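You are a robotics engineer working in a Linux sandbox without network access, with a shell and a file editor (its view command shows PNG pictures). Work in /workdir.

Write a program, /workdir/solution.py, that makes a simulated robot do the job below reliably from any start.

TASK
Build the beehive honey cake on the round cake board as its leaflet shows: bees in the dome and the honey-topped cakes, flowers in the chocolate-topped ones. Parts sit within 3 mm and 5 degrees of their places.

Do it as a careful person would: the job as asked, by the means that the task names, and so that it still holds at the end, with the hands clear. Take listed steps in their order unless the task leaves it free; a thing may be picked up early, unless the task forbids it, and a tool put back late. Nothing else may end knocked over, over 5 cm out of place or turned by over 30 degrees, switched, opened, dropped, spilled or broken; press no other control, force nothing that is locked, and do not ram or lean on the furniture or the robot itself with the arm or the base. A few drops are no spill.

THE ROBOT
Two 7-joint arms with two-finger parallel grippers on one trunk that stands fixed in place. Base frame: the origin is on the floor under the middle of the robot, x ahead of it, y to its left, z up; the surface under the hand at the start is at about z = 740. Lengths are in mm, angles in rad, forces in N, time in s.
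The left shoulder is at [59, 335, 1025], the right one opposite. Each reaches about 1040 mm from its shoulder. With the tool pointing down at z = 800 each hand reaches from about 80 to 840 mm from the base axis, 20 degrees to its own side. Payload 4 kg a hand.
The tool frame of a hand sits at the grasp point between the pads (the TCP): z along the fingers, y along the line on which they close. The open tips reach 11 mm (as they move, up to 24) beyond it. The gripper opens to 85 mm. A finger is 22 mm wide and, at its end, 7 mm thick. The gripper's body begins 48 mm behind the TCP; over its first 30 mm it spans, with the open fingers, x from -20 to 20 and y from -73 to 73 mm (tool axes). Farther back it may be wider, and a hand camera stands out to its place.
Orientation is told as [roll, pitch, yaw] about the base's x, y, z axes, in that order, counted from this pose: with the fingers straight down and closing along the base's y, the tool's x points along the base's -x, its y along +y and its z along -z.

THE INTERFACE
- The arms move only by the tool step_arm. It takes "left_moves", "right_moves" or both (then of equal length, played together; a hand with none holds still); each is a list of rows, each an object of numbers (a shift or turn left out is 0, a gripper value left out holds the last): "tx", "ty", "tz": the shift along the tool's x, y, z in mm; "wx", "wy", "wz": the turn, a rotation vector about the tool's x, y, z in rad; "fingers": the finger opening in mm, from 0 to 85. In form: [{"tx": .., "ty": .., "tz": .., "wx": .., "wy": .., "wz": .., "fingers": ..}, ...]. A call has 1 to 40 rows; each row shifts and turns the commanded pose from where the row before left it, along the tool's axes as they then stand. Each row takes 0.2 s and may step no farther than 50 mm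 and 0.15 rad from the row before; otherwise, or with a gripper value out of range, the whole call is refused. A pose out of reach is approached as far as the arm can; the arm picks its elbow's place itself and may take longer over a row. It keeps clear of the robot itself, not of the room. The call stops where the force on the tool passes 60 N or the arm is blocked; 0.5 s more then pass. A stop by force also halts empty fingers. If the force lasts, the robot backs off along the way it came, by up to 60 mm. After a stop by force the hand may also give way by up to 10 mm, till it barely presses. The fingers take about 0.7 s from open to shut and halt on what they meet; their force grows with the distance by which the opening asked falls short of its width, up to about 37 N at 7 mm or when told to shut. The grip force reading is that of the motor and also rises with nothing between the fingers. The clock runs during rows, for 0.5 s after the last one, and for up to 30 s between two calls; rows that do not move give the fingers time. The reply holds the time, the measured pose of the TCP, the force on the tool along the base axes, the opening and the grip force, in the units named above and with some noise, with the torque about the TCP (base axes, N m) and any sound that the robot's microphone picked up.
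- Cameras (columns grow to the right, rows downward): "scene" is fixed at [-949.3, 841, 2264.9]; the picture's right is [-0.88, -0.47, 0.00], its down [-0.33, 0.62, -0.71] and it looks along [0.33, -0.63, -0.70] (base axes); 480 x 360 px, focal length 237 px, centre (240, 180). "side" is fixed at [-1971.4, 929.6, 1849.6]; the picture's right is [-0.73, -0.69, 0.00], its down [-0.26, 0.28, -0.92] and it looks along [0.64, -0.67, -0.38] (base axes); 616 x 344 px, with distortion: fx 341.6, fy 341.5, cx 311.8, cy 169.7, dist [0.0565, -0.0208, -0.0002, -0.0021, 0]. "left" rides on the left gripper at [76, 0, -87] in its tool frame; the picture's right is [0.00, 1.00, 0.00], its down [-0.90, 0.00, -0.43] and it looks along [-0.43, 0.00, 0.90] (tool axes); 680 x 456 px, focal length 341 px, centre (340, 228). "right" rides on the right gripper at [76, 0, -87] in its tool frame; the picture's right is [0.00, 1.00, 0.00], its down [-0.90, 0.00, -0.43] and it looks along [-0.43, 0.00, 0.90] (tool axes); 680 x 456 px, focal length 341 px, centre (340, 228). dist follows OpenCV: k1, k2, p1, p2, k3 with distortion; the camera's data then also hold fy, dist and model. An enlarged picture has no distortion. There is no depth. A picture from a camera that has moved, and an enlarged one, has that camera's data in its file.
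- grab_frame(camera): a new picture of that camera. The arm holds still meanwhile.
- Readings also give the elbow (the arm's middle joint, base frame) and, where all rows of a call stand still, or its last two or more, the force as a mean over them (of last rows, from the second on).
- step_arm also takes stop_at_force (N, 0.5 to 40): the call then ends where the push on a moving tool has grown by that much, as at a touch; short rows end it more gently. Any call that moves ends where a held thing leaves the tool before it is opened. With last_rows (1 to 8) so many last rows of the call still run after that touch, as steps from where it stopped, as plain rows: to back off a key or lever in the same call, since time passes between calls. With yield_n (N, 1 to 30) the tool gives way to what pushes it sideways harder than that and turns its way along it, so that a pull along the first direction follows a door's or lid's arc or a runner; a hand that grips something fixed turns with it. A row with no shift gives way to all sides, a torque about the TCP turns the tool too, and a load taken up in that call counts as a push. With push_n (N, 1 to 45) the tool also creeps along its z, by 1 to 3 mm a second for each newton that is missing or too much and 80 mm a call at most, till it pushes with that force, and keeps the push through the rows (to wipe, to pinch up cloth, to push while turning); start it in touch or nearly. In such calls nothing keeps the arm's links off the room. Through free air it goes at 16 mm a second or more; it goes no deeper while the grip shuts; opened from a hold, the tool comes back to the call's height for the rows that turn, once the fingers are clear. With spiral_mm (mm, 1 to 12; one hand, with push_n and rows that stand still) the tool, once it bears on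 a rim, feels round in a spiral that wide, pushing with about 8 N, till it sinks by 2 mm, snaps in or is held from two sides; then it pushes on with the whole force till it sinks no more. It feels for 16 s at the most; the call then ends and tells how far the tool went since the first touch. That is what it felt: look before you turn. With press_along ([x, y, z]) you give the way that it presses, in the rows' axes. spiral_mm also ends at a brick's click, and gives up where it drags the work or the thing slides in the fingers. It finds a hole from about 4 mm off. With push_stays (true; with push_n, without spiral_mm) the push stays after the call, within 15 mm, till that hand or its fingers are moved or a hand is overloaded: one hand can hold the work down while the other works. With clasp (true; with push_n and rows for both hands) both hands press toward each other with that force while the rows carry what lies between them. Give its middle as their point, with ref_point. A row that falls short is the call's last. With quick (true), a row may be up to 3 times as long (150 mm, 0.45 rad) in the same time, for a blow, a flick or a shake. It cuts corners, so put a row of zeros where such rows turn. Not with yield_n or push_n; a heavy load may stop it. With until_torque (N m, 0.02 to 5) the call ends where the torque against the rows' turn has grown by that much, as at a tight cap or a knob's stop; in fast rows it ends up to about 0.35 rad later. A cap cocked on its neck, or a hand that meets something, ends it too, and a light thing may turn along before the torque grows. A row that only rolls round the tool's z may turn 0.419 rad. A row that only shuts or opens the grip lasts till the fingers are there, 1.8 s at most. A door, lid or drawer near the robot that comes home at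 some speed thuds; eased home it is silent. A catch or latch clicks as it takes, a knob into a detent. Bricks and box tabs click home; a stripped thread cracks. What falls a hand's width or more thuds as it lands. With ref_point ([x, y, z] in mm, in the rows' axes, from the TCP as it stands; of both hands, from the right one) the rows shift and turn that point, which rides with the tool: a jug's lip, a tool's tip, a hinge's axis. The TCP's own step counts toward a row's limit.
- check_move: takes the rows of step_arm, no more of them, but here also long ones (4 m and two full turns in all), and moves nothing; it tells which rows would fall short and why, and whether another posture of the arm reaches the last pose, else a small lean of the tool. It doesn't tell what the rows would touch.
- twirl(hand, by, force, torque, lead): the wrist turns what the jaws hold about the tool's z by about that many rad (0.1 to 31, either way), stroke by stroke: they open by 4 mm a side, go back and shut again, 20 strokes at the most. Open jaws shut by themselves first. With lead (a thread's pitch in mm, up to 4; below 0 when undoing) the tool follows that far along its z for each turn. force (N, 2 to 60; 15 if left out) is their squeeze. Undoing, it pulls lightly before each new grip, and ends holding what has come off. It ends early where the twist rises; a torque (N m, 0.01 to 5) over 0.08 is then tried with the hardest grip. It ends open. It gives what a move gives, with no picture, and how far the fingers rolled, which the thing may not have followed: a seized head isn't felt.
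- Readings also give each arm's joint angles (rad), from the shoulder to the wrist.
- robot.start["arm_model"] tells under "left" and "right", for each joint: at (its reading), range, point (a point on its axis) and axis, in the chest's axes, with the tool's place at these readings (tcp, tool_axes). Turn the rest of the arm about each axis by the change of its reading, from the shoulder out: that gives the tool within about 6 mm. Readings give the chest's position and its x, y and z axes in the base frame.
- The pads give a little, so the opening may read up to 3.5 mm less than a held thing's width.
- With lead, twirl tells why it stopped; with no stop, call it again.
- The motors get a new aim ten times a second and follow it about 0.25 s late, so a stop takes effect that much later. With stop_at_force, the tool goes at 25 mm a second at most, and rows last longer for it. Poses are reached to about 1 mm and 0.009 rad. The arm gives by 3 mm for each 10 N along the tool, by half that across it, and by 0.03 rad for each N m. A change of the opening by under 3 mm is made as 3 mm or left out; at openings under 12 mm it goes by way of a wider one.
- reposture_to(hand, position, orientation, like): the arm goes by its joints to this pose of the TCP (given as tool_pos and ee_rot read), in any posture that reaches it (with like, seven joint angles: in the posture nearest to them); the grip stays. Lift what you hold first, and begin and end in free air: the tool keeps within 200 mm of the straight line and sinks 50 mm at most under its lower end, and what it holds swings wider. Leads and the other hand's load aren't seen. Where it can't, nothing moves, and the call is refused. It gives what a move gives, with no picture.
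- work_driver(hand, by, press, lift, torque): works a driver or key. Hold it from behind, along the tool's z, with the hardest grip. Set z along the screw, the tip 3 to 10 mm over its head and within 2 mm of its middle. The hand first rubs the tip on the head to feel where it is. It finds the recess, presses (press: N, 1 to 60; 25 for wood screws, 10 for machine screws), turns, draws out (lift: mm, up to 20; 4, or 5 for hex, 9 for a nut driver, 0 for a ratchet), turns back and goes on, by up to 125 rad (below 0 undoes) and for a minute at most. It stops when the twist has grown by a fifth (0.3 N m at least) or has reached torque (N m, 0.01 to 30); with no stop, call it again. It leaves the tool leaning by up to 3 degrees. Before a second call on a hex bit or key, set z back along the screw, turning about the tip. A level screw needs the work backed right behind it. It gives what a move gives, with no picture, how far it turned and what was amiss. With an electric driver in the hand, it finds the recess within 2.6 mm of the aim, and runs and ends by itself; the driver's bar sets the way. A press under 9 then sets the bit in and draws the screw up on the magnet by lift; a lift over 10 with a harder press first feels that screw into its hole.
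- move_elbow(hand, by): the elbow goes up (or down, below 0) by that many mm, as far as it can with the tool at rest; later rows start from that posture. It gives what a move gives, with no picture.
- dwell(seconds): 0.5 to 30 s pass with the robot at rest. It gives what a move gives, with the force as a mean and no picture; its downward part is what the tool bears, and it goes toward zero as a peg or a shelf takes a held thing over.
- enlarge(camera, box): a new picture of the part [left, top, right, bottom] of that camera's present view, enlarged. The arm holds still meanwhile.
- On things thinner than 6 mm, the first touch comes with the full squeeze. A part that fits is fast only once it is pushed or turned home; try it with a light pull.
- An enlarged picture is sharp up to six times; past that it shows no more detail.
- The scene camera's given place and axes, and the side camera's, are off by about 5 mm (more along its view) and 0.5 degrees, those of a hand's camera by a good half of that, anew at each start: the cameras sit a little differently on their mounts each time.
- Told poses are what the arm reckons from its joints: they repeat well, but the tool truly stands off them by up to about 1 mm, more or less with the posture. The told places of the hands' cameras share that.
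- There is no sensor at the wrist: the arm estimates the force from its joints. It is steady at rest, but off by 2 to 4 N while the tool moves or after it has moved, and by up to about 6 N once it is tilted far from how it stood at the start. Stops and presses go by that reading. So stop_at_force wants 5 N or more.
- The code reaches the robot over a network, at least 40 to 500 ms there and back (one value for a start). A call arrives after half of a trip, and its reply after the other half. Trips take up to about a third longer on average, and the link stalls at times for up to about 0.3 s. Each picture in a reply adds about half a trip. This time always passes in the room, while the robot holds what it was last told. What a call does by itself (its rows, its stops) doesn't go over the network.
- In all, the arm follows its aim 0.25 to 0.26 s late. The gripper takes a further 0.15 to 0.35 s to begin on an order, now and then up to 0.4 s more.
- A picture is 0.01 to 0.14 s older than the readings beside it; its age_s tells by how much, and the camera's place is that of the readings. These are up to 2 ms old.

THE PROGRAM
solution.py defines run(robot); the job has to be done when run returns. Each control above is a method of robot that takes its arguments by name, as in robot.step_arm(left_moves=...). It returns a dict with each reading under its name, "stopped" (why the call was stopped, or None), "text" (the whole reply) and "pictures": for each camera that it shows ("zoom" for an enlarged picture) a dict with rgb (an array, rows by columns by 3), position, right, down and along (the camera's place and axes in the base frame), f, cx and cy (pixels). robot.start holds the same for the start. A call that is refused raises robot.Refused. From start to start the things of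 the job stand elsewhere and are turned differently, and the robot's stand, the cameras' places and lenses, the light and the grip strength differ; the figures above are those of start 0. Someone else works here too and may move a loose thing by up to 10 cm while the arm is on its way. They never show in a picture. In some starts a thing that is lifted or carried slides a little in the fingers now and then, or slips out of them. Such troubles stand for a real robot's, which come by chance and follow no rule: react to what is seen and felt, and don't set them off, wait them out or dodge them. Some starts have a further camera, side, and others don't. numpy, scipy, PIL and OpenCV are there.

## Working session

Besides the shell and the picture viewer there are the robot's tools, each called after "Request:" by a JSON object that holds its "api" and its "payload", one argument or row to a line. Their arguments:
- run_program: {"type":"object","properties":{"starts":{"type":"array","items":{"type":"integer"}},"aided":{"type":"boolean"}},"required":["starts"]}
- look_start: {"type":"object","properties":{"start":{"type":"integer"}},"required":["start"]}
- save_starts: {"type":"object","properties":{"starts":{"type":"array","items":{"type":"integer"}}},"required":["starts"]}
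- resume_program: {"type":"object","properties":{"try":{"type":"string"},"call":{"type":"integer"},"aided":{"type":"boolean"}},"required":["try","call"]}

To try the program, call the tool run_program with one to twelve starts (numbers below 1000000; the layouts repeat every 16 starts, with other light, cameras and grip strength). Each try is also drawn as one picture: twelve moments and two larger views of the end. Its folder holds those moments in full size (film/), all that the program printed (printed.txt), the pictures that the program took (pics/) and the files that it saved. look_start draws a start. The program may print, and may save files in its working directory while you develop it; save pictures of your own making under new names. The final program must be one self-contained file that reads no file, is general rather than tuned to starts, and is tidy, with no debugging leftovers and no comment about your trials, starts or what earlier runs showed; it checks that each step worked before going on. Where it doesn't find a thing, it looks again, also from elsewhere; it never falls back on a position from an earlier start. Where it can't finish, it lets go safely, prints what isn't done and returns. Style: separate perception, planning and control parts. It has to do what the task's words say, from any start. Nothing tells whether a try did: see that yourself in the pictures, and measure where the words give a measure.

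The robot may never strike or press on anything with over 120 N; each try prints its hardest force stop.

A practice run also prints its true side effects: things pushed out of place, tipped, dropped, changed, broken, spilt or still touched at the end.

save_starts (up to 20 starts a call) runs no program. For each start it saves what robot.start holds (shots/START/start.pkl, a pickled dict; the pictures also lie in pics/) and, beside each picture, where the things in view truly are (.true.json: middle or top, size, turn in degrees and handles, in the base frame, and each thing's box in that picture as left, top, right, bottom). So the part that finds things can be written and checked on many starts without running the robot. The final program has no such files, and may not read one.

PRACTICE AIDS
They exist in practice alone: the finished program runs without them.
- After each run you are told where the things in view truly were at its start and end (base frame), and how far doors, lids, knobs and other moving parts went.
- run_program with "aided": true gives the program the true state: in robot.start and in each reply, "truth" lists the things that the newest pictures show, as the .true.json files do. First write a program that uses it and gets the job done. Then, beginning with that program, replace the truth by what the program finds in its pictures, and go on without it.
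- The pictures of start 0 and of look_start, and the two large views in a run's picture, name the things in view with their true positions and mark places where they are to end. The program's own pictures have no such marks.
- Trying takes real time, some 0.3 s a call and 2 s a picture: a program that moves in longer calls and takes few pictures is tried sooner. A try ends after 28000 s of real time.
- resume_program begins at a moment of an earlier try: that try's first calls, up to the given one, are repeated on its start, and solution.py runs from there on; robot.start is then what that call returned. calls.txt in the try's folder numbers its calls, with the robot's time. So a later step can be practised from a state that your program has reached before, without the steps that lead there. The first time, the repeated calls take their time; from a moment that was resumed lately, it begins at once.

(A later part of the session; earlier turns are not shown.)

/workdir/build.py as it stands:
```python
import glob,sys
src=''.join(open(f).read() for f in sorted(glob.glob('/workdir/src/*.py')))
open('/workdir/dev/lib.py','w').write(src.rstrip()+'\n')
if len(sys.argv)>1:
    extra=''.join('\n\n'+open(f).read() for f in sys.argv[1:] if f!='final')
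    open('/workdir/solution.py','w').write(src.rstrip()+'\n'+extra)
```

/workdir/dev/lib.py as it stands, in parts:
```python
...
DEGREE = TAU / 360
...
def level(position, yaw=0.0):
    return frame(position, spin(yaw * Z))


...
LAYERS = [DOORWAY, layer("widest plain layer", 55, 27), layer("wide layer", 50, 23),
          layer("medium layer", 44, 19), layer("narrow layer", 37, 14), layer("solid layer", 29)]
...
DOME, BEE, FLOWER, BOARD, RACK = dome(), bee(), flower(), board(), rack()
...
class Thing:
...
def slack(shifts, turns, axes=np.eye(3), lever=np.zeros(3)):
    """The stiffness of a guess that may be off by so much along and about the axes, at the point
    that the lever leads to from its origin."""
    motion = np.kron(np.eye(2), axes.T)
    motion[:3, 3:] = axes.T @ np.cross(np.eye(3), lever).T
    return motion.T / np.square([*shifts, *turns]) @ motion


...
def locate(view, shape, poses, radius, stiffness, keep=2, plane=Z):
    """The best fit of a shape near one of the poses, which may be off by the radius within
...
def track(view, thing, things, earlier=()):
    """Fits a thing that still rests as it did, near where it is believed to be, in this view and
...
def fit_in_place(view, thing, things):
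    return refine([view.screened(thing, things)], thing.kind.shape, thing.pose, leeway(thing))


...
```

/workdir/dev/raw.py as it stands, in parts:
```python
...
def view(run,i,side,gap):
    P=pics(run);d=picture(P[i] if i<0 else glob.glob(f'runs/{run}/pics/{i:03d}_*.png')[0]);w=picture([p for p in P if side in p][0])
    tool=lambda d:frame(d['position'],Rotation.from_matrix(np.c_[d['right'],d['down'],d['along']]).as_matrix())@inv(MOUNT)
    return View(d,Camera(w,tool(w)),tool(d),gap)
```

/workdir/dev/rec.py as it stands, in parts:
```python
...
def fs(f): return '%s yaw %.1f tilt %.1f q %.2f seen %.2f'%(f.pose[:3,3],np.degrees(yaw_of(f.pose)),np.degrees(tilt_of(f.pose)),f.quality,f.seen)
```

```bash
cd /workdir && cat src/44_hands.py src/50_job.py
```

```text
class Hands:
    """Both arms in the world that they know. One works while the other rests at its side."""

    def __init__(self, robot):
        readings = dict(robot.start)
        self.arms = [Arm(robot, side, readings) for side in ("right", "left")]
        self.world = World()
        self.active = self.arms[0]
        self.load = self.grasp = None        # what the active arm holds, and how
        self.way_out = None                  # the height at which it is clear of the parts again

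    def travel(self, arm, goal, gap=None):
        """Goes to a pose by a free way. The fingers close before it, or open after it."""
        if arm is not self.active:
            self.park()
            self.active = arm
        if gap is not None and gap < arm.gap - 1:
            arm.set_gap(gap)
        balls = laden_balls(self.load.kind, self.grasp) if self.load else hand_balls(arm.gap)
        found = route(self.world, arm.linkage, arm.joints, arm.aim, goal, balls, [self.load])
        if not found:
            raise Mishap("the arm has no free way")
        arm.follow(found[0])
        if gap is not None and gap > arm.gap + 1:
            arm.set_gap(gap)

    def park(self):
        arm = self.active
        if not arm.at_home:
            try:
                self.travel(arm, arm.home)
            except Mishap:
                back = unit(arm.home[:3, 3] - arm.aim[:3, 3]) * (100, 100, 0)
                arm.move(shifted(arm.aim, back + (arm.home[2, 3] - arm.aim[2, 3]) * Z))
        arm.go_home()

    def back_off(self):
        """Comes straight up from among the parts."""
        arm = self.active
        if self.way_out is not None and self.way_out > arm.aim[2, 3] + 8:
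            arm.rise(self.way_out - arm.aim[2, 3])
        self.way_out = None

    def go_and_look(self, target, eyes, points=None, margin=12.0):
        """A view of the target from one of the eyes, the earlier ones preferred."""
        options = [(cost + (arm is not self.active), tool, arm) for arm in self.arms
                   for cost, tool in viewpoints(self.world, arm, target, eyes)]
        for _, tool, arm in sorted(options, key=lambda option: option[0]):
            if route(self.world, arm.linkage, arm.joints, arm.aim, tool, hand_balls(arm.gap)):
                self.travel(arm, tool)
                return arm.look(points, margin)
        if not options or self.active.at_home:
            raise Mishap("there is no place to look from")
        self.park()
        return self.go_and_look(target, eyes, points, margin)

    def measure(self, view, thing, earlier=()):
        """Brings a thing's pose up to date from a view. Tells whether the view shows it."""
        fit = track(view, thing, self.world.things, earlier)
        if fit:
            self.world.correct(thing, fit.pose)
        return fit is not None

    def take(self, part, step):
        """Comes down on the part, looking twice on the way, grips it and lifts it."""
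        arm, grasp, planned = step.arm, step.grasp, part.pose
        tool, views = planned @ grasp.tool, []
        self.travel(arm, shifted(tool, HOVER * Z), grasp.loose)
        self.way_out = arm.aim[2, 3]
        clear = part.hull[:, 2].max() + 6 - pad_bottom(tool, grasp.width)
        for _ in range(2):
            view = arm.look(part.hull, 16)
            if not self.measure(view, part, views):
                raise Lost(part)
            views.append(view.screened(part, self.world.things))
            shift, turn = part.position - planned[:3, 3], spin_vector(part.pose @ inv(planned))
            if norm(shift) > 8 or norm(turn) > 0.3:
                raise Mishap("it lies otherwise than it seemed")
            tool = frame(planned[:3, 3] + shift * (1, 1, 0),
                         spin(turn * Z) @ planned[:3, :3]) @ grasp.tool
            arm.align(shifted(tool, clear * Z), 1.5 if len(views) == 1 else 0.8)
        arm.lower_to(tool[2, 3])
        close = arm.pinch if part.kind.tip else arm.cradle
        if part.kind.held_inside:
            arm.spread(grasp.width)
        elif not close(grasp.width - part.kind.squeeze):
            arm.set_gap(grasp.loose)
            raise Lost(part)
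        held = inv(arm.pose) @ part.pose
        held[1, 3] = (inv(tool) @ part.pose)[1, 3]
        self.load, self.grasp = part, grasp._replace(tool=inv(held))
        part.base, part.studied = None, False
        self.back_off()
        if part.kind.held_inside or not arm.pinching:
            self.check_load(arm.look(self.load_hull()))

    def load_hull(self):
        return apply(self.active.pose @ inv(self.grasp.tool), self.load.kind.shape.hull.vertices)

    def check_load(self, view):
        """Measures how the part sits in the fingers, where it may have slid. A topper that is
        not felt has to be plainly seen."""
        part, felt = self.load, self.active.pinching
        fit = track_held(view, part.kind, inv(self.grasp.tool))
        if not fit or part.kind.tip and not felt and fit.quality < SURE:
            if felt or part.kind.held_inside:
                self.lay_down()
            else:
                self.let_go()
            raise Lost(part)
        part.pose, self.grasp = view.tool @ fit.pose, self.grasp._replace(tool=inv(fit.pose))

    def has_missed(self, cake):
        """Whether the topper that was lowered into the cake has been pushed back in the fingers."""
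        kind, held = self.load.kind, inv(self.grasp.tool)
        view = self.active.look(self.load_hull()).changed(screens=[cake])
        fit = track_held(view, kind, held)
        if not (fit and within((4, 20 * DEGREE), kind, fit.pose, held)):
            return True
        meant, reached = (cake.top[2] - apply(view.tool @ pose, -kind.tip * Z)[2]
                          for pose in (held, fit.pose))
        return reached < 0.85 * meant

    def let_go(self):
        self.load.pose, self.load = self.active.pose @ inv(self.grasp.tool), None
        self.active.set_gap(self.grasp.loose)

    def line_up(self, step):
        """Sets the held part just over its site, looking at both twice; the second time, little
        may show of what it is measured from. Gives the pose in which it is to rest."""
        arm, kind, pose, things = self.active, self.load.kind, step.pose, self.world.things
        views, anchors, hold = [], step.site.anchors, self.grasp.tool
        planned = {anchor: anchor.pose for anchor in anchors}
        for play in (1.5, 0.5):
            view = arm.look(np.vstack([self.load_hull(), *(anchor.hull for anchor in anchors)]), 8)
            self.check_load(view)
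            if norm(spin_vector(inv(hold) @ self.grasp.tool)) > 10 * DEGREE:
                raise Mishap("it has turned in the fingers")
            anchor = next((anchor for anchor in anchors if self.measure(view, anchor, views)), None)
            if anchor:
                views.append(view.screened(anchor, map(copy.copy, self.world.besides(anchor))))
                anchors, moved = [anchor], anchor.pose @ inv(planned[anchor])
                turn = spin(yaw_of(moved) * (anchor.kind is BOARD) * Z)
                pose = frame(apply(moved, step.pose[:3, 3]), turn @ step.pose[:3, :3])
            elif anchors:
                if not views or fit_in_place(view, anchors[0], things).quality < POSSIBLE:
                    raise Lost(anchors[0])
            for layer in step.site.anchors[1:]:
                if has_shifted(view, layer, things, 1.5 + play):
                    raise Lost(layer)
            clear = max(kind.tip - kind.seat, POCKET_DEPTH) + 4
            arm.align(shifted(pose @ self.grasp.tool, clear * Z), play)
        return pose

    def put(self, step, limits):
        """Brings the held part over its site, lowers it and lets go, unless its stick has missed
        the hole. It then has to be seen there, within the limits."""
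        arm, part, site = self.active, self.load, step.site
        self.travel(arm, shifted(letting_go(site, step.pose, self.grasp), HOVER * Z))
        self.way_out = arm.aim[2, 3]
        pose = self.line_up(step)
        arm.lower_to(letting_go(site, pose, self.grasp)[2, 3])
        if part.kind.tip and site.base and self.has_missed(site.base):
            self.back_off()
            self.lay_down()
            raise Mishap("its stick has missed the hole")
        self.let_go()
        part.pose, part.base = pose, site.base
        self.back_off()
        view = arm.look(part.hull, 16)
        if (not self.measure(view, part) or not within(limits, part.kind, part.pose, pose)
                or shows_no_hole(view, part.kind, part.pose)):
            raise Lost(part)

    def lay_down(self):
        """Lays the held part on a free spot of the table, however it sits in the fingers."""
        def awkwardness(hover):
            hand = placed([shifted(hover, -HOVER * Z)], hand_balls(self.grasp.loose))
            return self.world.room(hand, [part])[0] < 5, arm.linkage.strain(hover)

        arm, part, hull = self.active, self.load, self.load_hull()
        lowest = min(hull[:, 2].min(), pad_bottom(arm.pose, arm.gap)) - PAD_LIFT
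        hovers = [shifted(arm.aim, spot - (*hull.mean(0)[:2], lowest - HOVER))
                  for spot in self.world.free_spots(part, 10)]
        down = arm.aim[2, 3] + TABLE - lowest
        for hover in sorted(hovers, key=awkwardness):
            with suppress(Mishap):
                self.travel(arm, hover)
                break
        self.way_out, part.lost = arm.aim[2, 3], True
        for _ in range(2):
            with suppress(Mishap):
                arm.lower_to(down)
                break
        self.let_go()
        self.back_off()


# ======================================================================================
# The job
# ======================================================================================

AIMED_AT = 1.8, 3.5 * DEGREE         # a part that was just put farther off than this is set again
TOLERATED = 2.3, 4.2 * DEGREE        # the task's tolerance, less that of a measurement
BEARABLE = 4.0, 10 * DEGREE          # work goes on atop a part that seems no farther off than this
ATTEMPTS, ROUNDS = 14, 8

# Stations of the survey: rows of (x, z, forward lean), and each arm's y.
SURVEY_ROWS = (440, 1030, 0), (640, 1150, 0.7), (610, 1030, 0.12), (740, 1030, 0.55)
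SURVEY_COLUMNS = {"right": (-400, -80), "left": (470, 170)}
SURVEY_SHIFTS = (0, 0, 0), (-30, -60, 20), (-30, 60, 20)


class Job:
    def __init__(self, robot):
        self.hands, self.places = Hands(robot), leaflet()
        self.world, self.survey_shifts = self.hands.world, itertools.cycle(SURVEY_SHIFTS)

    @property
    def board(self):
        return next(iter(self.world.all_of(BOARD)), None)

    def wake(self):
        """Sends the arms to their sides, and measures where their cameras sit. The pads are
        seen against one background after another, until they fit well."""
        for arm in self.hands.arms:
            views = arm.look_at_pads()
            for ahead in (0, 80, 160):
                with suppress(Mishap):
                    arm.go_home()
                    if ahead:
                        arm.move(shifted(arm.home, ahead * X), 30)
                views = views[-2:] + arm.look_at_pads()
                fit = fit_pads(views)
                if fit.quality > SURE - 0.05:
                    break
            arm.camera.mount = inv(fit.pose) @ arm.camera.mount
            with suppress(Mishap):
                arm.go_home()

    def survey(self):
        """Looks the whole table over, in pairs of pictures, for what is missing of the kit and
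        for what is in the way. Each survey looks from other places than the one before."""
        views, pairs, world, shift = [], [], self.world, next(self.survey_shifts)
        for arm in self.hands.arms:
            for row, (x, z, lean) in enumerate(SURVEY_ROWS):
                turn = spin(-lean * Y) @ spin(TAU / 2 * Z) @ POINTING_DOWN
                for y in SURVEY_COLUMNS[arm.side][::(-1) ** row]:
                    with suppress(Mishap):
                        self.hands.travel(arm, frame(np.add((x, y, z), shift), turn), 0)
                        first = arm.look()
                        if z < 1100:
                            views.append(first)
                        arm.move(shifted(arm.aim, 40 * Y), 41)
                        pairs.append((first.monochrome(), arm.look().monochrome()))
        world.things += detect(views, KINDS, world.things)
        clouds = [stereo_points(*pair, world.things) for pair in pairs]
        world.set_clutter(pillars(np.vstack([np.empty((0, 3)), *clouds])))
        for kind in PARTS:
            while world.lacks(kind) and self.follow_up(stray := Thing(kind, np.eye(4)), views):
                world.things.append(stray)

    def study(self, thing, pose):
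        """Looks for a thing near a pose, closely and from two sides. Tells whether it is there."""
        guess, others, views = replace(thing, pose=pose), self.world.besides(thing), []
        eyes = [guess.position + 70 * way + (-back, 0, 180 + thing.kind.radius)
                for back in (0, 70, 140) for way in heading(around(6) + TAU / 4)]
        eyes.sort(key=lambda eye: round(sum(other.hides(guess.hull, eye).mean()
                                            for other in others), 1))
        with suppress(Mishap):
            for _ in range(2):
                views.append(self.hands.go_and_look(guess.position, eyes, guess.hull, 22))
                eyes = [eye for eye in eyes if norm(eye - views[0].eye) > 110]
        fit = len(views) == 2 and examine(views, guess, others)
        alike = [other for other in others if not other.lost
                 and (other.kind is thing.kind or other.kind.tumbles and thing.kind.tumbles)]
        if not fit or any(overlap(Thing(thing.kind, fit.pose), other) for other in alike):
            return False
        if self.world.is_covered(thing):
            thing.pose = fit.pose
        else:
            self.world.correct(thing, fit.pose)
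            thing.base, thing.studied = self.world.under(thing), False
        self.world.set_clutter(thing.disown(self.world.tops))
        thing.lost = False
        return True

    def follow_up(self, thing, views):
        """Studies each spot where the views may show the thing; what was always there is no
        fallen cake. Tells whether it was found."""
        kind, tried = thing.kind, []
        for view in views:
            for pose in sightings(view, thing, self.world.besides(thing)):
                fallen = kind.tumbles and tilt_of(pose) > 2 * DEGREE
                if fallen and self.world.is_furnished(apply(pose, kind.middle)):
                    continue
                if at_hand(pose) and all(norm(pose[:3, 3] - point) > 8 for point in tried):
                    tried.append(pose[:3, 3])
                    if self.study(thing, pose):
                        return True
        return False

    def search(self, thing):
        """Finds a lost thing again: where it lay, then from above round there. If it is neither
        near nor hidden beneath its load, it is forgotten."""
        def views(middle):
            for target in [middle, *(middle + 110 * heading(around(4)))]:
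                eyes = [target + (-back, 0, 300) for back in (0, 100, 200)]
                with suppress(Mishap):
                    yield self.hands.go_and_look(target, eyes)

        in_the_air = thing.position[2] > thing.floor + 35
        if not in_the_air and self.study(thing, thing.pose) or self.world.is_covered(thing):
            thing.lost = False
        elif not self.follow_up(thing, views(np.r_[thing.position[:2], TABLE])):
            self.world.forget(thing)

    def find_doorway(self, ring):
        """Looks at the ring's side from one way after another, to learn how it is turned.
        A doorway that no view shows is taken to be in the part that was not seen."""
        unseen, bearing = np.ones(360), yaw_of(ring.pose) - TAU / 4
        for _ in range(5):
            eyes = [ring.position + out * heading(bearing + aside) + up * Z
                    for aside in (0, 0.35, -0.35, 0.7, -0.7)
                    for out, up in ((190, 190), (150, 170), (230, 270))]
            try:
                view = self.hands.go_and_look(ring.position, eyes, ring.hull)
            except Mishap:
                break
            if not self.hands.measure(view, ring):
                raise Lost(ring)
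            darkness = doorway_darkness(view.screened(ring, self.world.things), ring)
            unseen[np.isfinite(darkness)] = 0
            best = np.argmax(np.nan_to_num(darkness))
            whole = np.isfinite(darkness[[best - 2, best - 358]]).all()
            ring.studied = whole and darkness[best] > 0.4
            if not darkness[best] > 0.25:
                best = np.argmax(sum(np.roll(unseen, by) * (90 - abs(by)) for by in range(-45, 46)))
            bearing = best * DEGREE
            if ring.studied:
                break
        ring.pose = ring.pose @ level(0 * Z, bearing + TAU / 4 - yaw_of(ring.pose))

    def is_filled(self, place, limits=TOLERATED):
        part = place.part
        return (part in self.world.things and not part.lost
                and part.base is (place.below.part if place.below else self.board)
                and part.base is not None and (part.studied or part.kind is not DOORWAY)
                and np.less(misplacement(place, self.board), limits).all())

    def can_stay(self, place):
        """Whether a place's part sits well enough. A cake that is still bare is easily reset."""
        bare = not (place.kind.tip or self.world.resting_on(place.part))
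        return self.is_filled(place, AIMED_AT if bare else TOLERATED)

    def can_bear(self, place):
        """Whether what a place's part is to rest on is ready for it."""
        if not place.below:
            return self.board is not None
        if place.kind.tip:
            return self.is_filled(place.below, BEARABLE)
        return self.can_stay(place.below)

    def recover(self):
        """Gets the hand clear, checks what it holds, and finds whatever is lost."""
        hands = self.hands
        hands.back_off()
        if hands.load:
            with suppress(Lost):
                hands.check_load(hands.active.look(hands.load_hull()))
        if hands.load and any(thing.lost for thing in self.world.things):
            hands.lay_down()
        for thing in list(self.world.things):
            if thing.lost and thing in self.world.things:
                self.search(thing)

    def bring(self, part, goals, done):
        """Moves a part toward the goal sites, transfer by transfer, until it is seen to be done."""
        hands, made, failed = self.hands, [], []
        for _ in range(ATTEMPTS):
            step = None
            try:
                self.recover()
                if part not in self.world.things or not goals():
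                    break
                if part.kind is DOORWAY and not part.studied and not hands.load:
                    self.find_doorway(part)
                if not hands.load and done():
                    return True
                sites, grip = goals(), (hands.active, hands.grasp) if hands.load else None
                step = plan_step(self.world, hands.arms, part, sites, grip, made, failed)
                if step:
                    if not hands.load:
                        hands.take(part, step)
                    hands.put(step, AIMED_AT if step.site in sites else np.inf)
                    made.append(step)
                elif hands.load:
                    hands.lay_down()
                elif not hands.active.at_home:
                    hands.park()
                else:
                    break
            except Mishap as mishap:
                print(f"{part.kind.name}: {mishap}")
                if step:
                    failed.append(step)
        self.free_hand()
        return False

    def set_aside(self, part):
        """Lays a part on a free spot of the table, after whatever rests on it."""
        start = part.position

        def goals():
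            return [site for site in table_sites(self.world, part, aslant=True)
                    if flat_distance(site.poses[0][:3, 3], start) > 80]

        def done():
            return part.base is None and flat_distance(part.position, start) > 60

        loads = self.world.resting_on(part)
        return all(map(self.set_aside, loads)) and self.bring(part, goals, done)

    def dig_out(self, part):
        """Sets a part aside, and first as many of its neighbours as that takes. It is looked for
        anew after each, as it may have leant on that one."""
        for other in [None, *self.world.neighbours(part)]:
            if other and part in self.world.things and self.set_aside(other):
                part.lost = True
            if self.set_aside(part):
                return True
        return False

    def candidates(self, place):
        """The parts that may go to a place, the handiest first. The dome may at last have the bee
        of a small cake, since a lying bee can only be stood up in a free hole of those."""
        world = self.world
        taken = [other.part for other in self.places if other is not place
                 and other.kind is place.kind and self.is_filled(other, BEARABLE)]
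        free = [part for part in world.all_of(place.kind) if part not in taken]
        free.sort(key=lambda part: (part is place.part, bool(part.base), world.room_around(part)),
                  reverse=True)
        return free + taken if place.below and place.below.kind is DOME else free

    def fill(self, place):
        """Brings a part to the place, after taking away what lies on it or in the place.
        Tells whether one is seen to sit there."""
        world = self.world

        def goals():
            return [goal_site(place, self.board)] if self.can_bear(place) else []

        def bring():
            in_the_way = [thing for site in goals() for thing in world.taking_up(place.part, site)]
            return (all(map(self.dig_out, world.resting_on(place.part) + in_the_way))
                    and self.bring(place.part, goals, lambda: self.is_filled(place, AIMED_AT))
                    or self.is_filled(place))

        parts = self.candidates(place)
        for place.part in parts:
            if bring():
                return True
        return bool(parts and goals()) and self.dig_out(place.part) and bring()

    def inspect(self):
        """Looks at the board and at each thing on it once more; last, from high up, at the hive."""
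        hands, board = self.hands, self.board
        for foot in (place for place in self.places[::-1] if not place.below):
            stack = [place for place in self.places if flat_distance(place.point, foot.point) < 1]
            top = stack[-1].part.top
            eyes = [top + (-back, 0, up) for up in (170, 220) for back in (0, 60, 120)]
            if not hands.measure(hands.go_and_look(top, eyes), board):
                raise Lost(board)
            view = hands.active.look(np.vstack([place.part.hull for place in stack]))
            for place in stack:
                if place.kind.tip and len(stack) > 2:
                    view = hands.active.look(place.part.hull)
                place.part.lost = not (hands.measure(view, place.part) and self.is_filled(place))

    def free_hand(self):
        with suppress(Mishap):
            self.hands.back_off()
            if self.hands.load:
                self.hands.lay_down()

    def open_places(self):
        return [place for place in self.places if not self.is_filled(place)]

    def attend(self, place):
        """Finds what is lost and fills the place if it is open, after a survey if the board or
        a part of its kind is missing. Tells whether the place is filled."""
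        with suppress(Mishap):
            self.recover()
        if self.can_stay(place):
            return True
        if self.world.lacks(BOARD) or self.world.lacks(place.kind):
            self.survey()
        return self.fill(place)

    def build(self):
        """Fills the places in their order, then checks them all; what is amiss is done again."""
        self.wake()
        for _ in range(ROUNDS):
            if all(map(self.attend, self.places)):
                with suppress(Mishap):
                    self.inspect()
                    self.recover()
                    if not self.open_places():
                        return

    def finish(self):
        """Lets go, takes the hands away and tells what isn't done."""
        self.free_hand()
        with suppress(Mishap):
            self.hands.park()
        undone = Counter(place.kind.name for place in self.open_places())
        if undone:
            print("Not in place:", ", ".join(f"{count} x {name}" for name, count in undone.items()))


def run(robot):
    job = Job(robot)
    try:
        job.build()
    finally:
        job.finish()
```

```bash
cd /workdir && ls runs 2>/dev/null | tail -3; ls | head -50; cat dev/raw.py dev/t2.py dev/states.py dev/rec.py dev/log.py
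```

```text
073_start629
073_start630
073_start631
bak
build.py
dev
old
pics
runs
shots
solution.py
src
start0
tools_overview.py
view
# views made from the pictures that a try of the clean build took
from dev.lib import *
import json,glob,os
MOUNT=frame((76,0,-87),Rotation.from_matrix(np.c_[(0,1,0),(-.9,0,-.43),(-.43,0,.9)]).as_matrix())
def picture(p):
    d=json.load(open(p[:-3]+'json'));d['rgb']=cv2.imread(p)[...,::-1];return d
def pics(run): return sorted(glob.glob(f'runs/{run}/pics/*.png'),key=lambda p:int(os.path.basename(p).split('_')[0]))
def view(run,i,side,gap):
    P=pics(run);d=picture(P[i] if i<0 else glob.glob(f'runs/{run}/pics/{i:03d}_*.png')[0]);w=picture([p for p in P if side in p][0])
    tool=lambda d:frame(d['position'],Rotation.from_matrix(np.c_[d['right'],d['down'],d['along']]).as_matrix())@inv(MOUNT)
    return View(d,Camera(w,tool(w)),tool(d),gap)
from dev.raw import *
run='073_start629';ims=[]
for p in pics(run):
    i=int(os.path.basename(p).split('_')[0])
    if i<200 or i>420 or 'zoom' in p: continue
    v=view(run,i,p.split('_')[-1][:-4],0);c=v.project(np.array([417,157,756.]))
    if v.shows(np.array([[417,157,756.]]))[0] and 60<c[0]<620 and 60<c[1]<396:
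        x,y=c.astype(int);im=cv2.resize(cv2.imread(p)[y-60:y+60,x-60:x+60],None,fx=2,fy=2);cv2.putText(im,str(i),(3,16),0,.5,(0,255,0),2);ims.append(im)
cv2.imwrite('view/a.png',np.hstack(ims[::2][:5]));print(len(ims))
# python3 dev/states.py RUN:call:time ... : several checkpoints, chosen by the robot's time
import sys
S={float(t):open(f'/workdir/runs/{r}/ck{c}.pkl','rb').read() for r,c,t in (a.split(':') for a in sys.argv[1:])}
open('/workdir/dev/_state.py','w').write('''STATES=%r
_run0=run
def run(robot):
    globals()['STATE']=STATES[min(STATES,key=lambda t:abs(t-robot.start['time']))];_run0(robot)
'''%S)
import pickle,time
np.set_printoptions(precision=2,suppress=True,linewidth=200)
class Recorder:
    def __init__(s,robot):
        s.robot=robot;s.start=robot.start;s.Refused=robot.Refused;s.last={k:v for k,v in robot.start.items() if k not in('pictures','arm_model')};s.n=0;s.calls=0;s.truth=robot.start.get('truth')
    def __getattr__(s,name):
        def call(**k):
            r=getattr(s.robot,name)(**k);s.calls+=1
            if r.get('pictures'):
                s.truth=r.get('truth');pic=dict(list(r['pictures'].values())[0]);pic['png']=cv2.imencode('.png',pic.pop('rgb'))[1]
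                pickle.dump(dict(pic=pic,side=k['camera'],r=s.last,truth=s.truth,call=s.calls),open('p%03d.pkl'%s.n,'wb'));s.n+=1
            elif 'time' in r: s.last={k:v for k,v in r.items() if k!='pictures'}
            return r
        return call
def fs(f): return '%s yaw %.1f tilt %.1f q %.2f seen %.2f'%(f.pose[:3,3],np.degrees(yaw_of(f.pose)),np.degrees(tilt_of(f.pose)),f.quality,f.seen)
# development instrumentation: records pictures and prints what the job believes
import sys,traceback
NAME={'round cake board':BOARD,'doorway cake layer':DOORWAY,'widest plain cake layer':LAYERS[1],'wide cake layer':LAYERS[2],'medium cake layer':LAYERS[3],'narrow cake layer':LAYERS[4],'solid cake layer':LAYERS[5],'glazed cake dome':DOME,'honey-topped comb cake':HONEY,'chocolate-topped comb cake':CHOCOLATE,'sugar bee':BEE,'sugar flower':FLOWER}
G={};EV=[];LOG=open('log.txt','w')
def say(*a): print('%4.0f c%d'%(G['r'].last['time'],G['r'].calls),*a,file=LOG,flush=True)
def mid(kind,pose):
    h=kind.shape.cloud;return apply(pose,(h.min(0)+h.max(0))/2)
def vs(kind,pose):
    T=G['r'].truth;T=T['things'] if isinstance(T,dict) else T
    c=[u for u in T or [] if NAME.get(u['name']) is kind]
    if not c: return ''
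    u=min(c,key=lambda u:norm(u['centre']-mid(kind,pose)));return 'ERR %s true yaw %s tilt %s foot %s'%((mid(kind,pose)-u['centre']).round(1),u['yaw'],u['tilt'],u['foot_top_z'][0])
def desc(T): return 'lean %.0f az %.0f cam%s'%(np.degrees(np.arccos(-T[2,2].round(6))),np.degrees(np.arctan2(T[1,2],T[0,2])) if T[2,2]>-.999 else np.degrees(np.arctan2(T[1,0],T[0,0])),'^' if T[2,0]>.05 else 'v' if T[2,0]<-.05 else '-')
def dump(things): return [(KINDS.index(t.kind),t.pose,things.index(t.base) if t.base in things else None,t.studied,t.lost) for t in things]
def after(owner,name,fn):
    old=owner[name] if isinstance(owner,dict) else getattr(owner,name)
    def new(*a,**k):
        t0=time.process_time();r=old(*a,**k);G['dt']=time.process_time()-t0;fn(r,*a,**k);return r
    if isinstance(owner,dict): owner[name]=new
    else: setattr(owner,name,new)
def _track(r,view,thing,things,earlier=()):
    EV.append(dict(ev='track',pic=view.i,things=dump(things),i=things.index(thing) if thing in things else None,earlier=[v.i for v in earlier],fit=r and tuple(r)))
    say('  p%d'%view.i,thing.kind.name[:9],'NONE' if r is None else fs(r)+' d %s '%(r.pose[:3,3]-thing.position).round(1),vs(thing.kind,thing.pose if r is None else r.pose))
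def _held(r,view,kind,held,*a,**k):
    EV.append(dict(ev='held',pic=view.i,kind=KINDS.index(kind),held=held,fit=r and r.pose));q=r and 'q %.2f'%r.quality;r=r and r.pose
    say('  p%d'%view.i,'held',q,'NONE' if r is None else 'd %s turn %s'%((r[:3,3]-held[:3,3]).round(1),np.degrees(spin_vector(r@inv(held))).round(1)),vs(kind,view.tool@(held if r is None else r)))
def _plan(st,world,arms,part,goals,grip=None,*a):
    say('PLAN',part.kind.name,part.position.round(),'%.0fs'%G['dt'],st and '%s cost %.1f w%.1f %s > %s %s'%(st.arm.side,st.cost,st.grasp.width,'HELD' if grip else desc(part.pose@st.grasp.tool),'goal' if st.site in goals else 'hold' if st.site.base else 'table',desc(st.pose@st.grasp.tool)))
    if not grip: checkpoint()
def checkpoint():
    j=G['job'];T=j.world.things
    pickle.dump(dict(things=dump(T),cells=np.array(j.world.clutter.data),parts=[T.index(p.part) if p.part in T else None for p in j.places],cams={a.side:(a.camera.mount,a.camera.cast) for a in j.hands.arms},active=j.hands.active.side),open('ck%d.pkl'%G['r'].calls,'wb'))
def _look(v,arm,*a,**k): v.i=G['r'].n-1
after(globals(),'track',_track);after(globals(),'track_held',_held);after(globals(),'plan_step',_plan);after(Arm,'look',_look)
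after(globals(),'detect',lambda r,views,kinds,*a:say('detect p%d %.0fs'%(views[-1].i,G['dt']),[(t.kind.name[:9],t.position.round().tolist()) for t in r] if len(kinds)<5 else ('missing',[k.name for k in KINDS for _ in range(k.count-sum(t.kind is k for t in [*r,*a[0]]))])))
after(globals(),'fit_pads',lambda f,*a:say('cal %.2f'%f.quality))
after(Arm,'set_gap',lambda r,a,*g:say('  gap asked %.1f is %.1f force %.1f'%(g[-1],a.gap,a.read('grip_force'))))
after(Arm,'steady_grip',lambda r,a:say('  steady %.1f %.1f'%(a.gap,r)))
after(Arm,'lower_to',lambda r,a,z,*k:say('  lowered off',np.r_[a.offset(G['goal'])[:2],a.pose[2,3]-z].round(1),'F',a.read('wrist_force'),'gap %.1f grip %.1f'%(a.gap,a.read('grip_force'))))
after(Arm,'align',lambda r,a,g,p:G.update(goal=g))
after(Job,'find_doorway',lambda r,j,t:say('door yaw %.1f'%np.degrees(yaw_of(t.pose)),vs(t.kind,t.pose)))
def mis(j,p):
    if p.part not in j.world.things or not j.board: return '-'
    r=misplacement(p,j.board);return '%.1f/%.1f'%(r[0],np.degrees(r[1]))
after(Job,'is_filled',lambda r,j,p,*l:l and p.part and p.part.base and l[0] is AIMED_AT and say('CHECK',p.kind.name,mis(j,p),r))
after(Job,'inspect',lambda r,j:say('INSPECT',*[mis(j,p)+'' if j.is_filled(p) else '!'+mis(j,p) for p in j.places]))
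after(Job,'fill',lambda r,j,p:say('FILL',j.places.index(p),p.kind.name,r))
after(globals(),'examine',lambda f,V,t,*a:say('STUDY p%d %.0fs'%(V[0].i,G['dt']),t.kind.name[:9],t.position.round(),'NONE' if not f else fs(f),vs(t.kind,f.pose if f else t.pose)))
after(Hands,'lay_down',lambda r,h:say('LAID DOWN'))
after(Mishap,'__init__',lambda r,s,*a:say('MISHAP',*a))
def _job(r,j,robot):
    G['job']=j;S=globals().get('STATE')
    if S:
        S=pickle.loads(S);T=j.world.things=[Thing(KINDS[k],p,None,*s[:2]) for k,p,b,*s in S['things']];j.world.set_clutter(S['cells'][np.unique(S['cells'][:,:2],axis=0,return_index=True)[1]])
        for t,(k,p,b,*s) in zip(T,S['things']): t.base=None if b is None else T[b]
        for p,i in zip(j.places,S['parts']): p.part=None if i is None else T[i]
        for a in j.hands.arms:
            a.camera.mount,a.camera.cast=S['cams'][a.side]
            if a.side==S['active']: j.hands.active=a
        j.wake=lambda:None
after(Job,'__init__',_job)
_run=run
def run(robot):
    G['r']=Recorder(robot)
    try: _run(G['r'])
    except Exception: traceback.print_exc(file=LOG);print(traceback.format_exc()[-400:])
    finally:
        pickle.dump(EV,open('events.pkl','wb'));pickle.dump({a.side:a.camera.mount for a in G['job'].hands.arms},open('mounts.pkl','wb'));checkpoint();say('END cpu %.0f'%time.process_time())
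```

```bash
cd /workdir && cat runs/073_start629/printed.txt; sed -n 165,215p runs/073_start629/calls.txt | cut -c1-200; cat dev/seq.py; ls runs/067_start613 | head -40
```

```text
narrow layer: the board isn't where it was
Not in place: 1 x narrow layer, 1 x solid layer, 1 x dome, 3 x honey-topped cake, 3 x chocolate-topped cake, 4 x sugar bee, 3 x sugar flower
165 257.6 s step_arm
166 257.6 s enlarge
167 260.1 s step_arm
168 261.4 s step_arm
169 262.1 s step_arm
170 262.9 s step_arm
171 264.8 s step_arm
172 271.4 s step_arm
173 271.4 s enlarge
174 271.6 s enlarge
175 279.2 s step_arm
176 286.4 s step_arm
177 290.6 s step_arm
178 291.7 s step_arm
179 293.7 s step_arm
180 298.4 s step_arm
181 298.4 s enlarge
182 300.8 s step_arm
183 300.8 s enlarge
184 305.1 s step_arm
185 305.1 s enlarge
186 310.3 s step_arm
187 310.4 s enlarge
188 314.1 s step_arm
189 314.2 s grab_frame
190 318.7 s step_arm
191 318.8 s grab_frame
192 321.8 s step_arm
193 321.8 s grab_frame
194 327.1 s step_arm
195 327.2 s grab_frame
196 330.6 s step_arm
197 330.6 s grab_frame
198 333.8 s step_arm
199 336.1 s step_arm
200 336.2 s grab_frame
201 337.4 s step_arm
202 337.4 s grab_frame
203 340.1 s step_arm
204 340.1 s grab_frame
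205 341.3 s step_arm
206 341.3 s grab_frame
207 343.7 s step_arm
208 343.8 s grab_frame
209 345.0 s step_arm
210 345.0 s grab_frame
211 348.2 s step_arm
212 348.3 s grab_frame
213 349.4 s step_arm
214 349.5 s grab_frame
215 351.5 s step_arm
# python3 dev/seq.py RUN c0 c1 : calls in short; pictures with their camera's place
import sys,glob,os,json
run=sys.argv[1];P=sorted((int(os.path.basename(p).split('_')[0]),p) for p in glob.glob(f'runs/{run}/pics/*.json'));P=iter([p for p in P if p[0]])
t0=0;o=[]
for l in open(f'runs/{run}/calls.txt'):
    n,t,_,w=l.split()[:4];n=int(n);t=float(t);p=next(P) if w in('enlarge','grab_frame') else None
    if int(sys.argv[2])<=n<=int(sys.argv[3]):
        o.append('[c%d p%d %d,%d]'%(n,p[0],*json.load(open(p[1]))['position'][:2]) if p else '%.1f'%(t-t0)+('R' if w[0]=='r' else ''))
    t0=t
print(' '.join(o))
calls.txt
ck104.pkl
ck124.pkl
ck141.pkl
ck157.pkl
ck176.pkl
ck196.pkl
ck216.pkl
ck234.pkl
ck253.pkl
ck270.pkl
ck289.pkl
ck308.pkl
ck325.pkl
ck343.pkl
ck363.pkl
ck383.pkl
ck399.pkl
ck416.pkl
ck437.pkl
ck458.pkl
ck477.pkl
ck495.pkl
ck516.pkl
ck535.pkl
ck553.pkl
ck593.pkl
ck85.pkl
events.pkl
film
film.png
log.txt
mounts.pkl
p000.pkl
p001.pkl
p002.pkl
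p003.pkl
p004.pkl
p005.pkl
p006.pkl
```

```bash
cd /workdir && export OMP_NUM_THREADS=1; python3 dev/seq.py 073_start629 160 197; cat dev/pm.py; grep -n -A14 "PLAN narrow" runs/067_start613/log.txt | cut -c1-170 | head -40
```

```text
[c160 p185 714,139] 19.7 5.6 1.7 [c164 p190 932,-152] 1.6 [c166 p192 930,-151] 2.5 1.3 0.7 0.8 1.9 6.6 [c173 p200 642,111] [c174 p201 642,111] 7.6 7.2 4.2 1.1 2.0 4.7 [c181 p210 578,193] 2.4 [c183 p212 640,90] 4.3 [c185 p214 618,-308] 5.2 [c187 p216 562,-410] 3.7 [c189 p219 622,-375] 4.5 [c191 p221 730,-376] 3.0 [c193 p223 621,-266] 5.3 [c195 p225 513,-375] 3.4 [c197 p227 622,-486]
import sys,cv2,glob,numpy as np
cols=int(sys.argv[1]);ims=[];w=1360//cols
for a in sys.argv[2:]:
    if 'start' in a: run=a;continue
    lo,hi=map(int,(a.split('-')*2)[:2]) if '-' in a else (int(a),)*2
    for i in range(lo,hi+1):
        for p in glob.glob(f'runs/{run}/pics/{i:03d}_*.png'):
            im=cv2.resize(cv2.imread(p),(w,w*2//3),interpolation=cv2.INTER_AREA);cv2.putText(im,f'{run[-3:]}:{i}',(3,16),0,.5,(0,255,0),2);ims.append(im)
ims+=[0*ims[0]]*(-len(ims)%cols)
cv2.imwrite('view/a.png',np.vstack([np.hstack(ims[i:i+cols]) for i in range(0,len(ims),cols)]))
90: 248 c157 PLAN narrow layer [ 965. -122.  740.] 18s right cost 7.2 w74.0 lean 48 az 30 cam^ > table lean 48 az -60 cam^
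91- 278 c160   gap asked 82.0 is 82.0 force 0.0
92- 278 c161   p69 narrow la [ 964.18 -121.74  740.  ] yaw 0.0 tilt 0.0 q 1.00 seen 0.99 d [-0.7  0.5  0. ]  
93- 280 c163   p70 narrow la [ 964.39 -121.73  740.  ] yaw 0.0 tilt 0.0 q 1.00 seen 0.99 d [0.2 0.  0. ]  
94- 282 c164   lowered off [-0.6 -0.2 -0.2] F [ 0.9 -0.4  2.4] gap 82.0 grip 0.1
95- 284 c165   gap asked 71.6 is 70.3 force 0.7
96- 286 c167   steady 70.3 1.2
97- 295 c170   p71 held q 1.00 d [ 0.6 -0.  -0.1] turn [0.3 0.7 0.3] 
98- 297 c172   p72 held q 1.00 d [ 0.1  0.  -0.1] turn [-0.  -0.2 -0. ] 
99- 300 c173   lowered off [0.4 0.4 0.5] F [0.  1.  1.8] gap 70.3 grip 0.7
100- 301 c174   gap asked 82.0 is 82.3 force 0.0
101- 303 c176   p73 narrow la [380.33 -59.57 740.  ] yaw -90.0 tilt 0.0 q 1.00 seen 0.99 d [0.3 0.4 0. ]  
102- 303 c176 CHECK medium layer 0.2/0.0 True
103- 303 c176 CHECK medium layer 0.2/0.0 True
104: 303 c176 PLAN narrow layer [380. -60. 740.] 0s left cost 0.0 w74.0 lean 0 az -45 cam- > goal lean 0 az -14 cam-
105- 320 c180   gap asked 82.0 is 82.0 force 0.1
106- 320 c181   p74 narrow la [380.23 -59.51 740.  ] yaw -90.0 tilt 0.0 q 1.00 seen 0.99 d [-0.1  0.1  0. ]  
107- 322 c183   p75 narrow la [380.32 -59.44 740.  ] yaw -90.0 tilt 0.0 q 1.00 seen 0.99 d [0.1 0.1 0. ]  
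108- 325 c184   lowered off [-0.4  0.1  0.6] F [-0.6 -0.5  0.3] gap 82.0 grip 0.1
109- 326 c185   gap asked 71.6 is 71.2 force 1.7
110- 328 c187   steady 71.2 1.2
111- 333 c190   p76 held q 0.98 d [-0.   0.  -0.1] turn [-0.   0.1  0. ] 
112- 333 c190   p76 board [640.95 156.22 766.  ] yaw -88.9 tilt 0.0 q 0.95 seen 0.60 d [-0.1 -0.2  0. ]  
113- 333 c190   p76 medium la [641.22 156.5  808.  ] yaw -13.9 tilt 0.0 q 1.00 seen 0.40 d [0.1 0.2 0. ]  
114- 335 c192   p77 held q 1.00 d [ 0.1 -0.  -0.1] turn [0.  0.2 0. ] 
115- 335 c192   p77 board [640.88 156.28 766.  ] yaw -88.9 tilt 0.0 q 0.96 seen 0.60 d [-0.1  0.1  0. ]  
116- 335 c192   p77 medium la [641.14 156.63 808.  ] yaw -13.9 tilt 0.0 q 1.00 seen 0.26 d [0.1 0.3 0. ]  
117- 338 c193   lowered off [ 0.2  0.1 -0.4] F [ 0.4  0.5 -0.6] gap 70.8 grip 0.9
118- 339 c194   gap asked 82.0 is 82.0 force 0.0
```

```bash
cd /workdir && export OMP_NUM_THREADS=1; python3 dev/pm.py 3 073_start629 190-216
```

```text
(no output)
```

View /workdir/view/a.png

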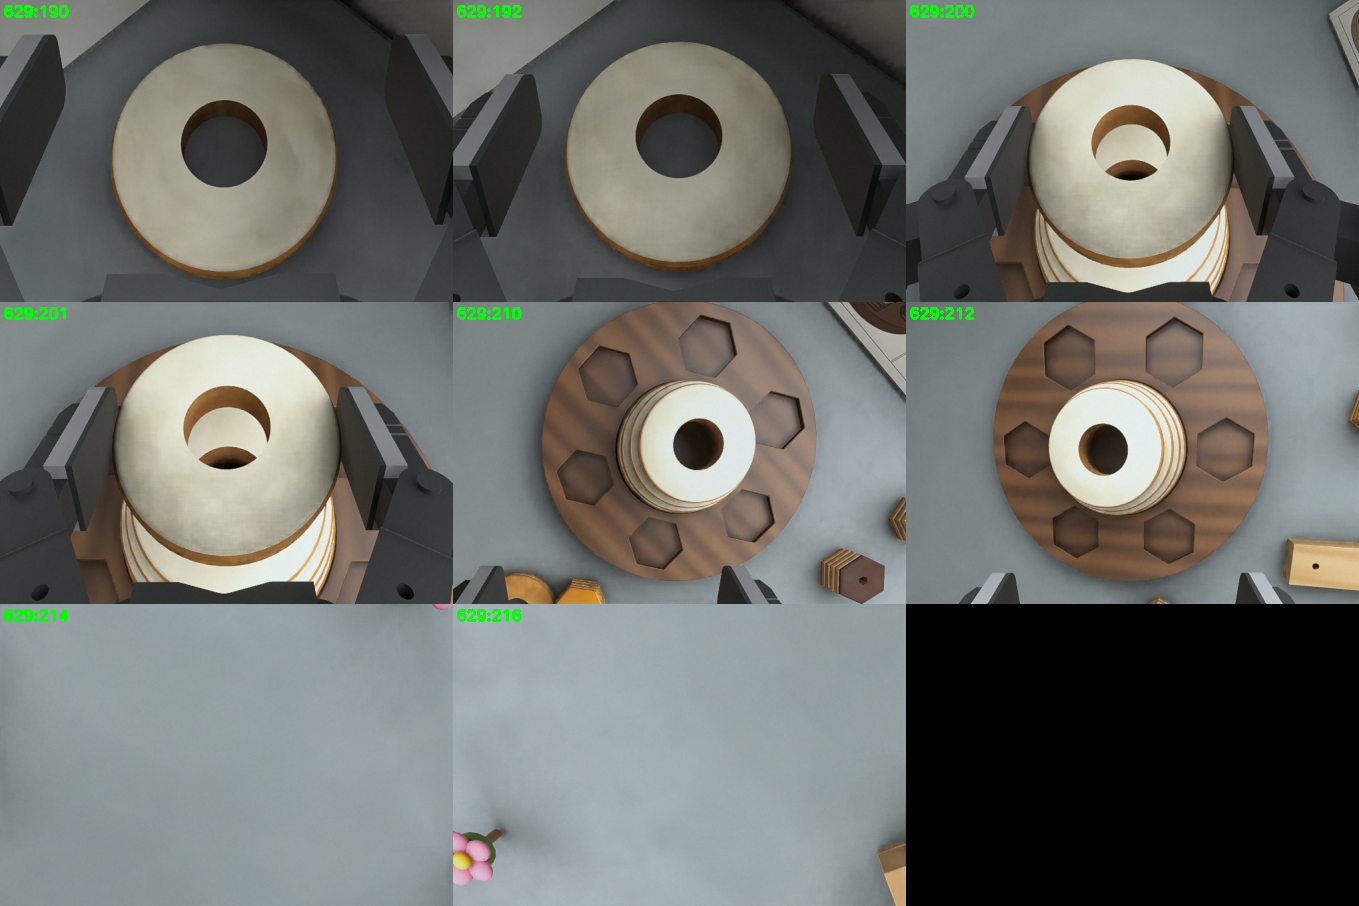

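```bash
cd /workdir && export OMP_NUM_THREADS=1; python3 build.py >/dev/null; cat > dev/t3.py <<'E'
from dev.raw import *
from dev.rec import fs
run='073_start629'
for i in (200,201):
    v=view(run,i,'right',71)
    board=Thing(BOARD,level((640.95,156.22,766),-88.9*DEGREE));T=[board];b=board
    for k,kind in enumerate(LAYERS[:4]):
        b=Thing(kind,level((640.95,156.22,760+16*k)),b);T.append(b)
    f=locate(v,LAYERS[4].shape,[level((641,156,z)) for z in (870,874,878)],8,slack((8,)*3,(.1,)*3));print(fs(f))
    T.append(Thing(LAYERS[4],f.pose))
    for t in (board,b):
        print(t.kind.name,fs(fit_in_place(v,t,T)),track(v,t,T))
E
sed -i 's/^from dev.rec import fs/exec(open("dev\/rec.py").read())/' dev/t3.py; python3 -m dev.t3; cat runs/*/printed.txt | grep "layer:" | sort | uniq -c | sort -rn | head -30; ls runs | wc -l
```

```text
[638.82 164.6  869.1 ] yaw 2.9 tilt 2.7 q 0.85 seen 0.93
board [640.46 160.44 765.93] yaw -87.1 tilt 0.0 q 0.38 seen 0.08 None
medium layer [640.65 154.2  808.12] yaw 0.0 tilt 0.0 q 0.64 seen 0.12 None
[638.83 164.59 869.23] yaw 1.8 tilt 2.6 q 0.84 seen 0.94
board [640.11 161.4  765.68] yaw -92.8 tilt 0.1 q 0.31 seen 0.08 None
medium layer [640.54 153.96 807.86] yaw 0.0 tilt 0.0 q 0.64 seen 0.12 None
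     12 widest plain layer: the widest plain layer isn't where it was
     11 narrow layer: the narrow layer isn't where it was
      6 narrow layer: the board isn't where it was
      6 doorway layer: the doorway layer isn't where it was
      5 widest plain layer: stopped in row 3 (left hand): the held thing left the tool; the commanded pose is now the measured one
      5 medium layer: the medium layer isn't where it was
      5 doorway layer: the board isn't where it was
      4 widest plain layer: stopped in row 1 (left hand): the held thing left the tool; the commanded pose is now the measured one
      4 solid layer: stopped in row 3 (right hand): the held thing left the tool
      3 widest plain layer: stopped in row 7 (left hand): the held thing left the tool; the commanded pose is now the measured one
      3 wide layer: the wide layer isn't where it was
      3 narrow layer: the medium layer isn't where it was
      3 narrow layer: stopped in row 3 (right hand): the held thing left the tool
      3 narrow layer: stopped in row 2 (left hand): the held thing left the tool
      2 widest plain layer: stopped in row 2 (left hand): the held thing left the tool; the commanded pose is now the measured one
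      2 solid layer: the solid layer isn't where it was
      2 solid layer: stopped in row 5 (right hand): the held thing left the tool
      2 narrow layer: stopped in row 7 (right hand): the held thing left the tool
      2 narrow layer: stopped in row 2 (right hand): the held thing left the tool
      2 narrow layer: stopped in row 1 (right hand): the held thing left the tool
      1 widest plain layer: stopped in row 5 (left hand): the held thing left the tool; the commanded pose is now the measured one
      1 widest plain layer: it lies otherwise than it seemed
      1 solid layer: stopped in row 6 (right hand): the held thing left the tool
      1 solid layer: stopped in row 11 (right hand): the held thing left the tool
      1 solid layer: it lies otherwise than it seemed
      1 narrow layer: the arm has no free way
      1 narrow layer: stopped in row 7 (left hand): the held thing left the tool
      1 narrow layer: stopped in row 2 (right hand): the held thing left the tool; the commanded pose is now the measured one
      1 narrow layer: it lies otherwise than it seemed
      1 medium layer: the wide layer isn't where it was
174
```

```bash
cd /workdir && grep -h "MISHAP" runs/*/log.txt | sed 's/.*MISHAP//' | sed 's/[0-9.]\+/N/g' | sort | uniq -c | sort -rn | head -30; grep -l "layer:" runs/0[4-7]*/printed.txt | while read f; do echo $f $(grep "layer:" $f | tr '\n' '|'); done | cut -c1-260
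```

```text
    106  stopped in row N (right hand): the held thing left the tool
     74  stopped in row N (left hand): the held thing left the tool
     70  the sugar bee isn't where it was
     58  the sugar flower isn't where it was
     28  stopped in row N (left hand): the held thing left the tool; the commanded pose is now the measured one
     22  the honey-topped cake isn't where it was
     21  stopped in row N (right hand): the held thing left the tool; the commanded pose is now the measured one
     17  it lies otherwise than it seemed
     14  the widest plain layer isn't where it was
     12  the chocolate-topped cake isn't where it was
     10  the board isn't where it was
     10  the arm has no free way
      7  the narrow layer isn't where it was
      5  the dome isn't where it was
      5  stopped in row N (right hand): the force on the tool changed by as much as was asked
      4  there is no place to look from
      4  the doorway layer isn't where it was
      4  stopped in row N (left hand): the force on the tool changed by as much as was asked; the commanded pose now lies on the row's line, as far along as the tool got
      4  stopped in row N (left hand): the force on the tool changed by as much as was asked
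      3  the solid layer isn't where it was
      3  the medium layer isn't where it was
      3  stopped in row N (right hand): the held thing left the tool; end [N N N N N] dent N% qN
      2  the wide layer isn't where it was
      2  stopped in row N (right hand): the held thing left the tool; end [ N  N  N -N  N] dent N% qN
      2  stopped in row N (right hand): the arm was blocked (forearm on something outside)
      2  stopped in row N (left hand): the held thing left the tool;  end [N N N N N] [N, N, N]
      2  its stick has missed the hole
      1  stopped in row N (right hand): the held thing left the tool; end [ N -N  N  N  N] dent N% qN
      1  stopped in row N (right hand): the force on the tool passed its limit at N N (the readings are from after the stop)
      1  stopped in row N (right hand): the force on the tool changed by as much as was asked; the commanded pose now lies on the row's line, as far along as the tool got
runs/042_start300/printed.txt widest plain layer: the widest plain layer isn't where it was|
runs/042_start301/printed.txt narrow layer: the medium layer isn't where it was|
runs/042_start303/printed.txt doorway layer: the board isn't where it was|narrow layer: the medium layer isn't where it was|
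runs/042_start307/printed.txt solid layer: stopped in row 3 (right hand): the held thing left the tool|solid layer: stopped in row 5 (right hand): the held thing left the tool|solid layer: the solid layer isn't where it was|solid layer: stopped in row 3 (right
runs/042_start312/printed.txt narrow layer: the narrow layer isn't where it was|narrow layer: the medium layer isn't where it was|
runs/043_start400/printed.txt wide layer: the wide layer isn't where it was|
runs/043_start404/printed.txt doorway layer: the board isn't where it was|
runs/043_start405/printed.txt wide layer: the wide layer isn't where it was|narrow layer: the board isn't where it was|
runs/043_start406/printed.txt narrow layer: the narrow layer isn't where it was|narrow layer: the narrow layer isn't where it was|
runs/062_start213/printed.txt narrow layer: the board isn't where it was|
runs/062_start406/printed.txt doorway layer: the doorway layer isn't where it was|
runs/063_start403/printed.txt medium layer: the medium layer isn't where it was|
runs/063_start408/printed.txt doorway layer: the board isn't where it was|
runs/063_start409/printed.txt doorway layer: stopped in row 6 (left hand): the force on the tool changed by as much as was asked|doorway layer: the board isn't where it was|
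runs/064_start512/printed.txt doorway layer: the doorway layer isn't where it was|
runs/064_start514/printed.txt medium layer: the medium layer isn't where it was|
runs/064_start524/printed.txt narrow layer: stopped in row 7 (left hand): the held thing left the tool|
runs/064_start525/printed.txt narrow layer: the narrow layer isn't where it was|
runs/067_start608/printed.txt narrow layer: the narrow layer isn't where it was|
runs/067_start609/printed.txt widest plain layer: the widest plain layer isn't where it was|
runs/067_start611/printed.txt narrow layer: the narrow layer isn't where it was|
runs/068_start614/printed.txt medium layer: the medium layer isn't where it was|
runs/068_start618/printed.txt doorway layer: the doorway layer isn't where it was|
runs/072_start623/printed.txt widest plain layer: the widest plain layer isn't where it was|
runs/073_start626/printed.txt narrow layer: the narrow layer isn't where it was|
runs/073_start628/printed.txt narrow layer: the narrow layer isn't where it was|
runs/073_start629/printed.txt narrow layer: the board isn't where it was|
```

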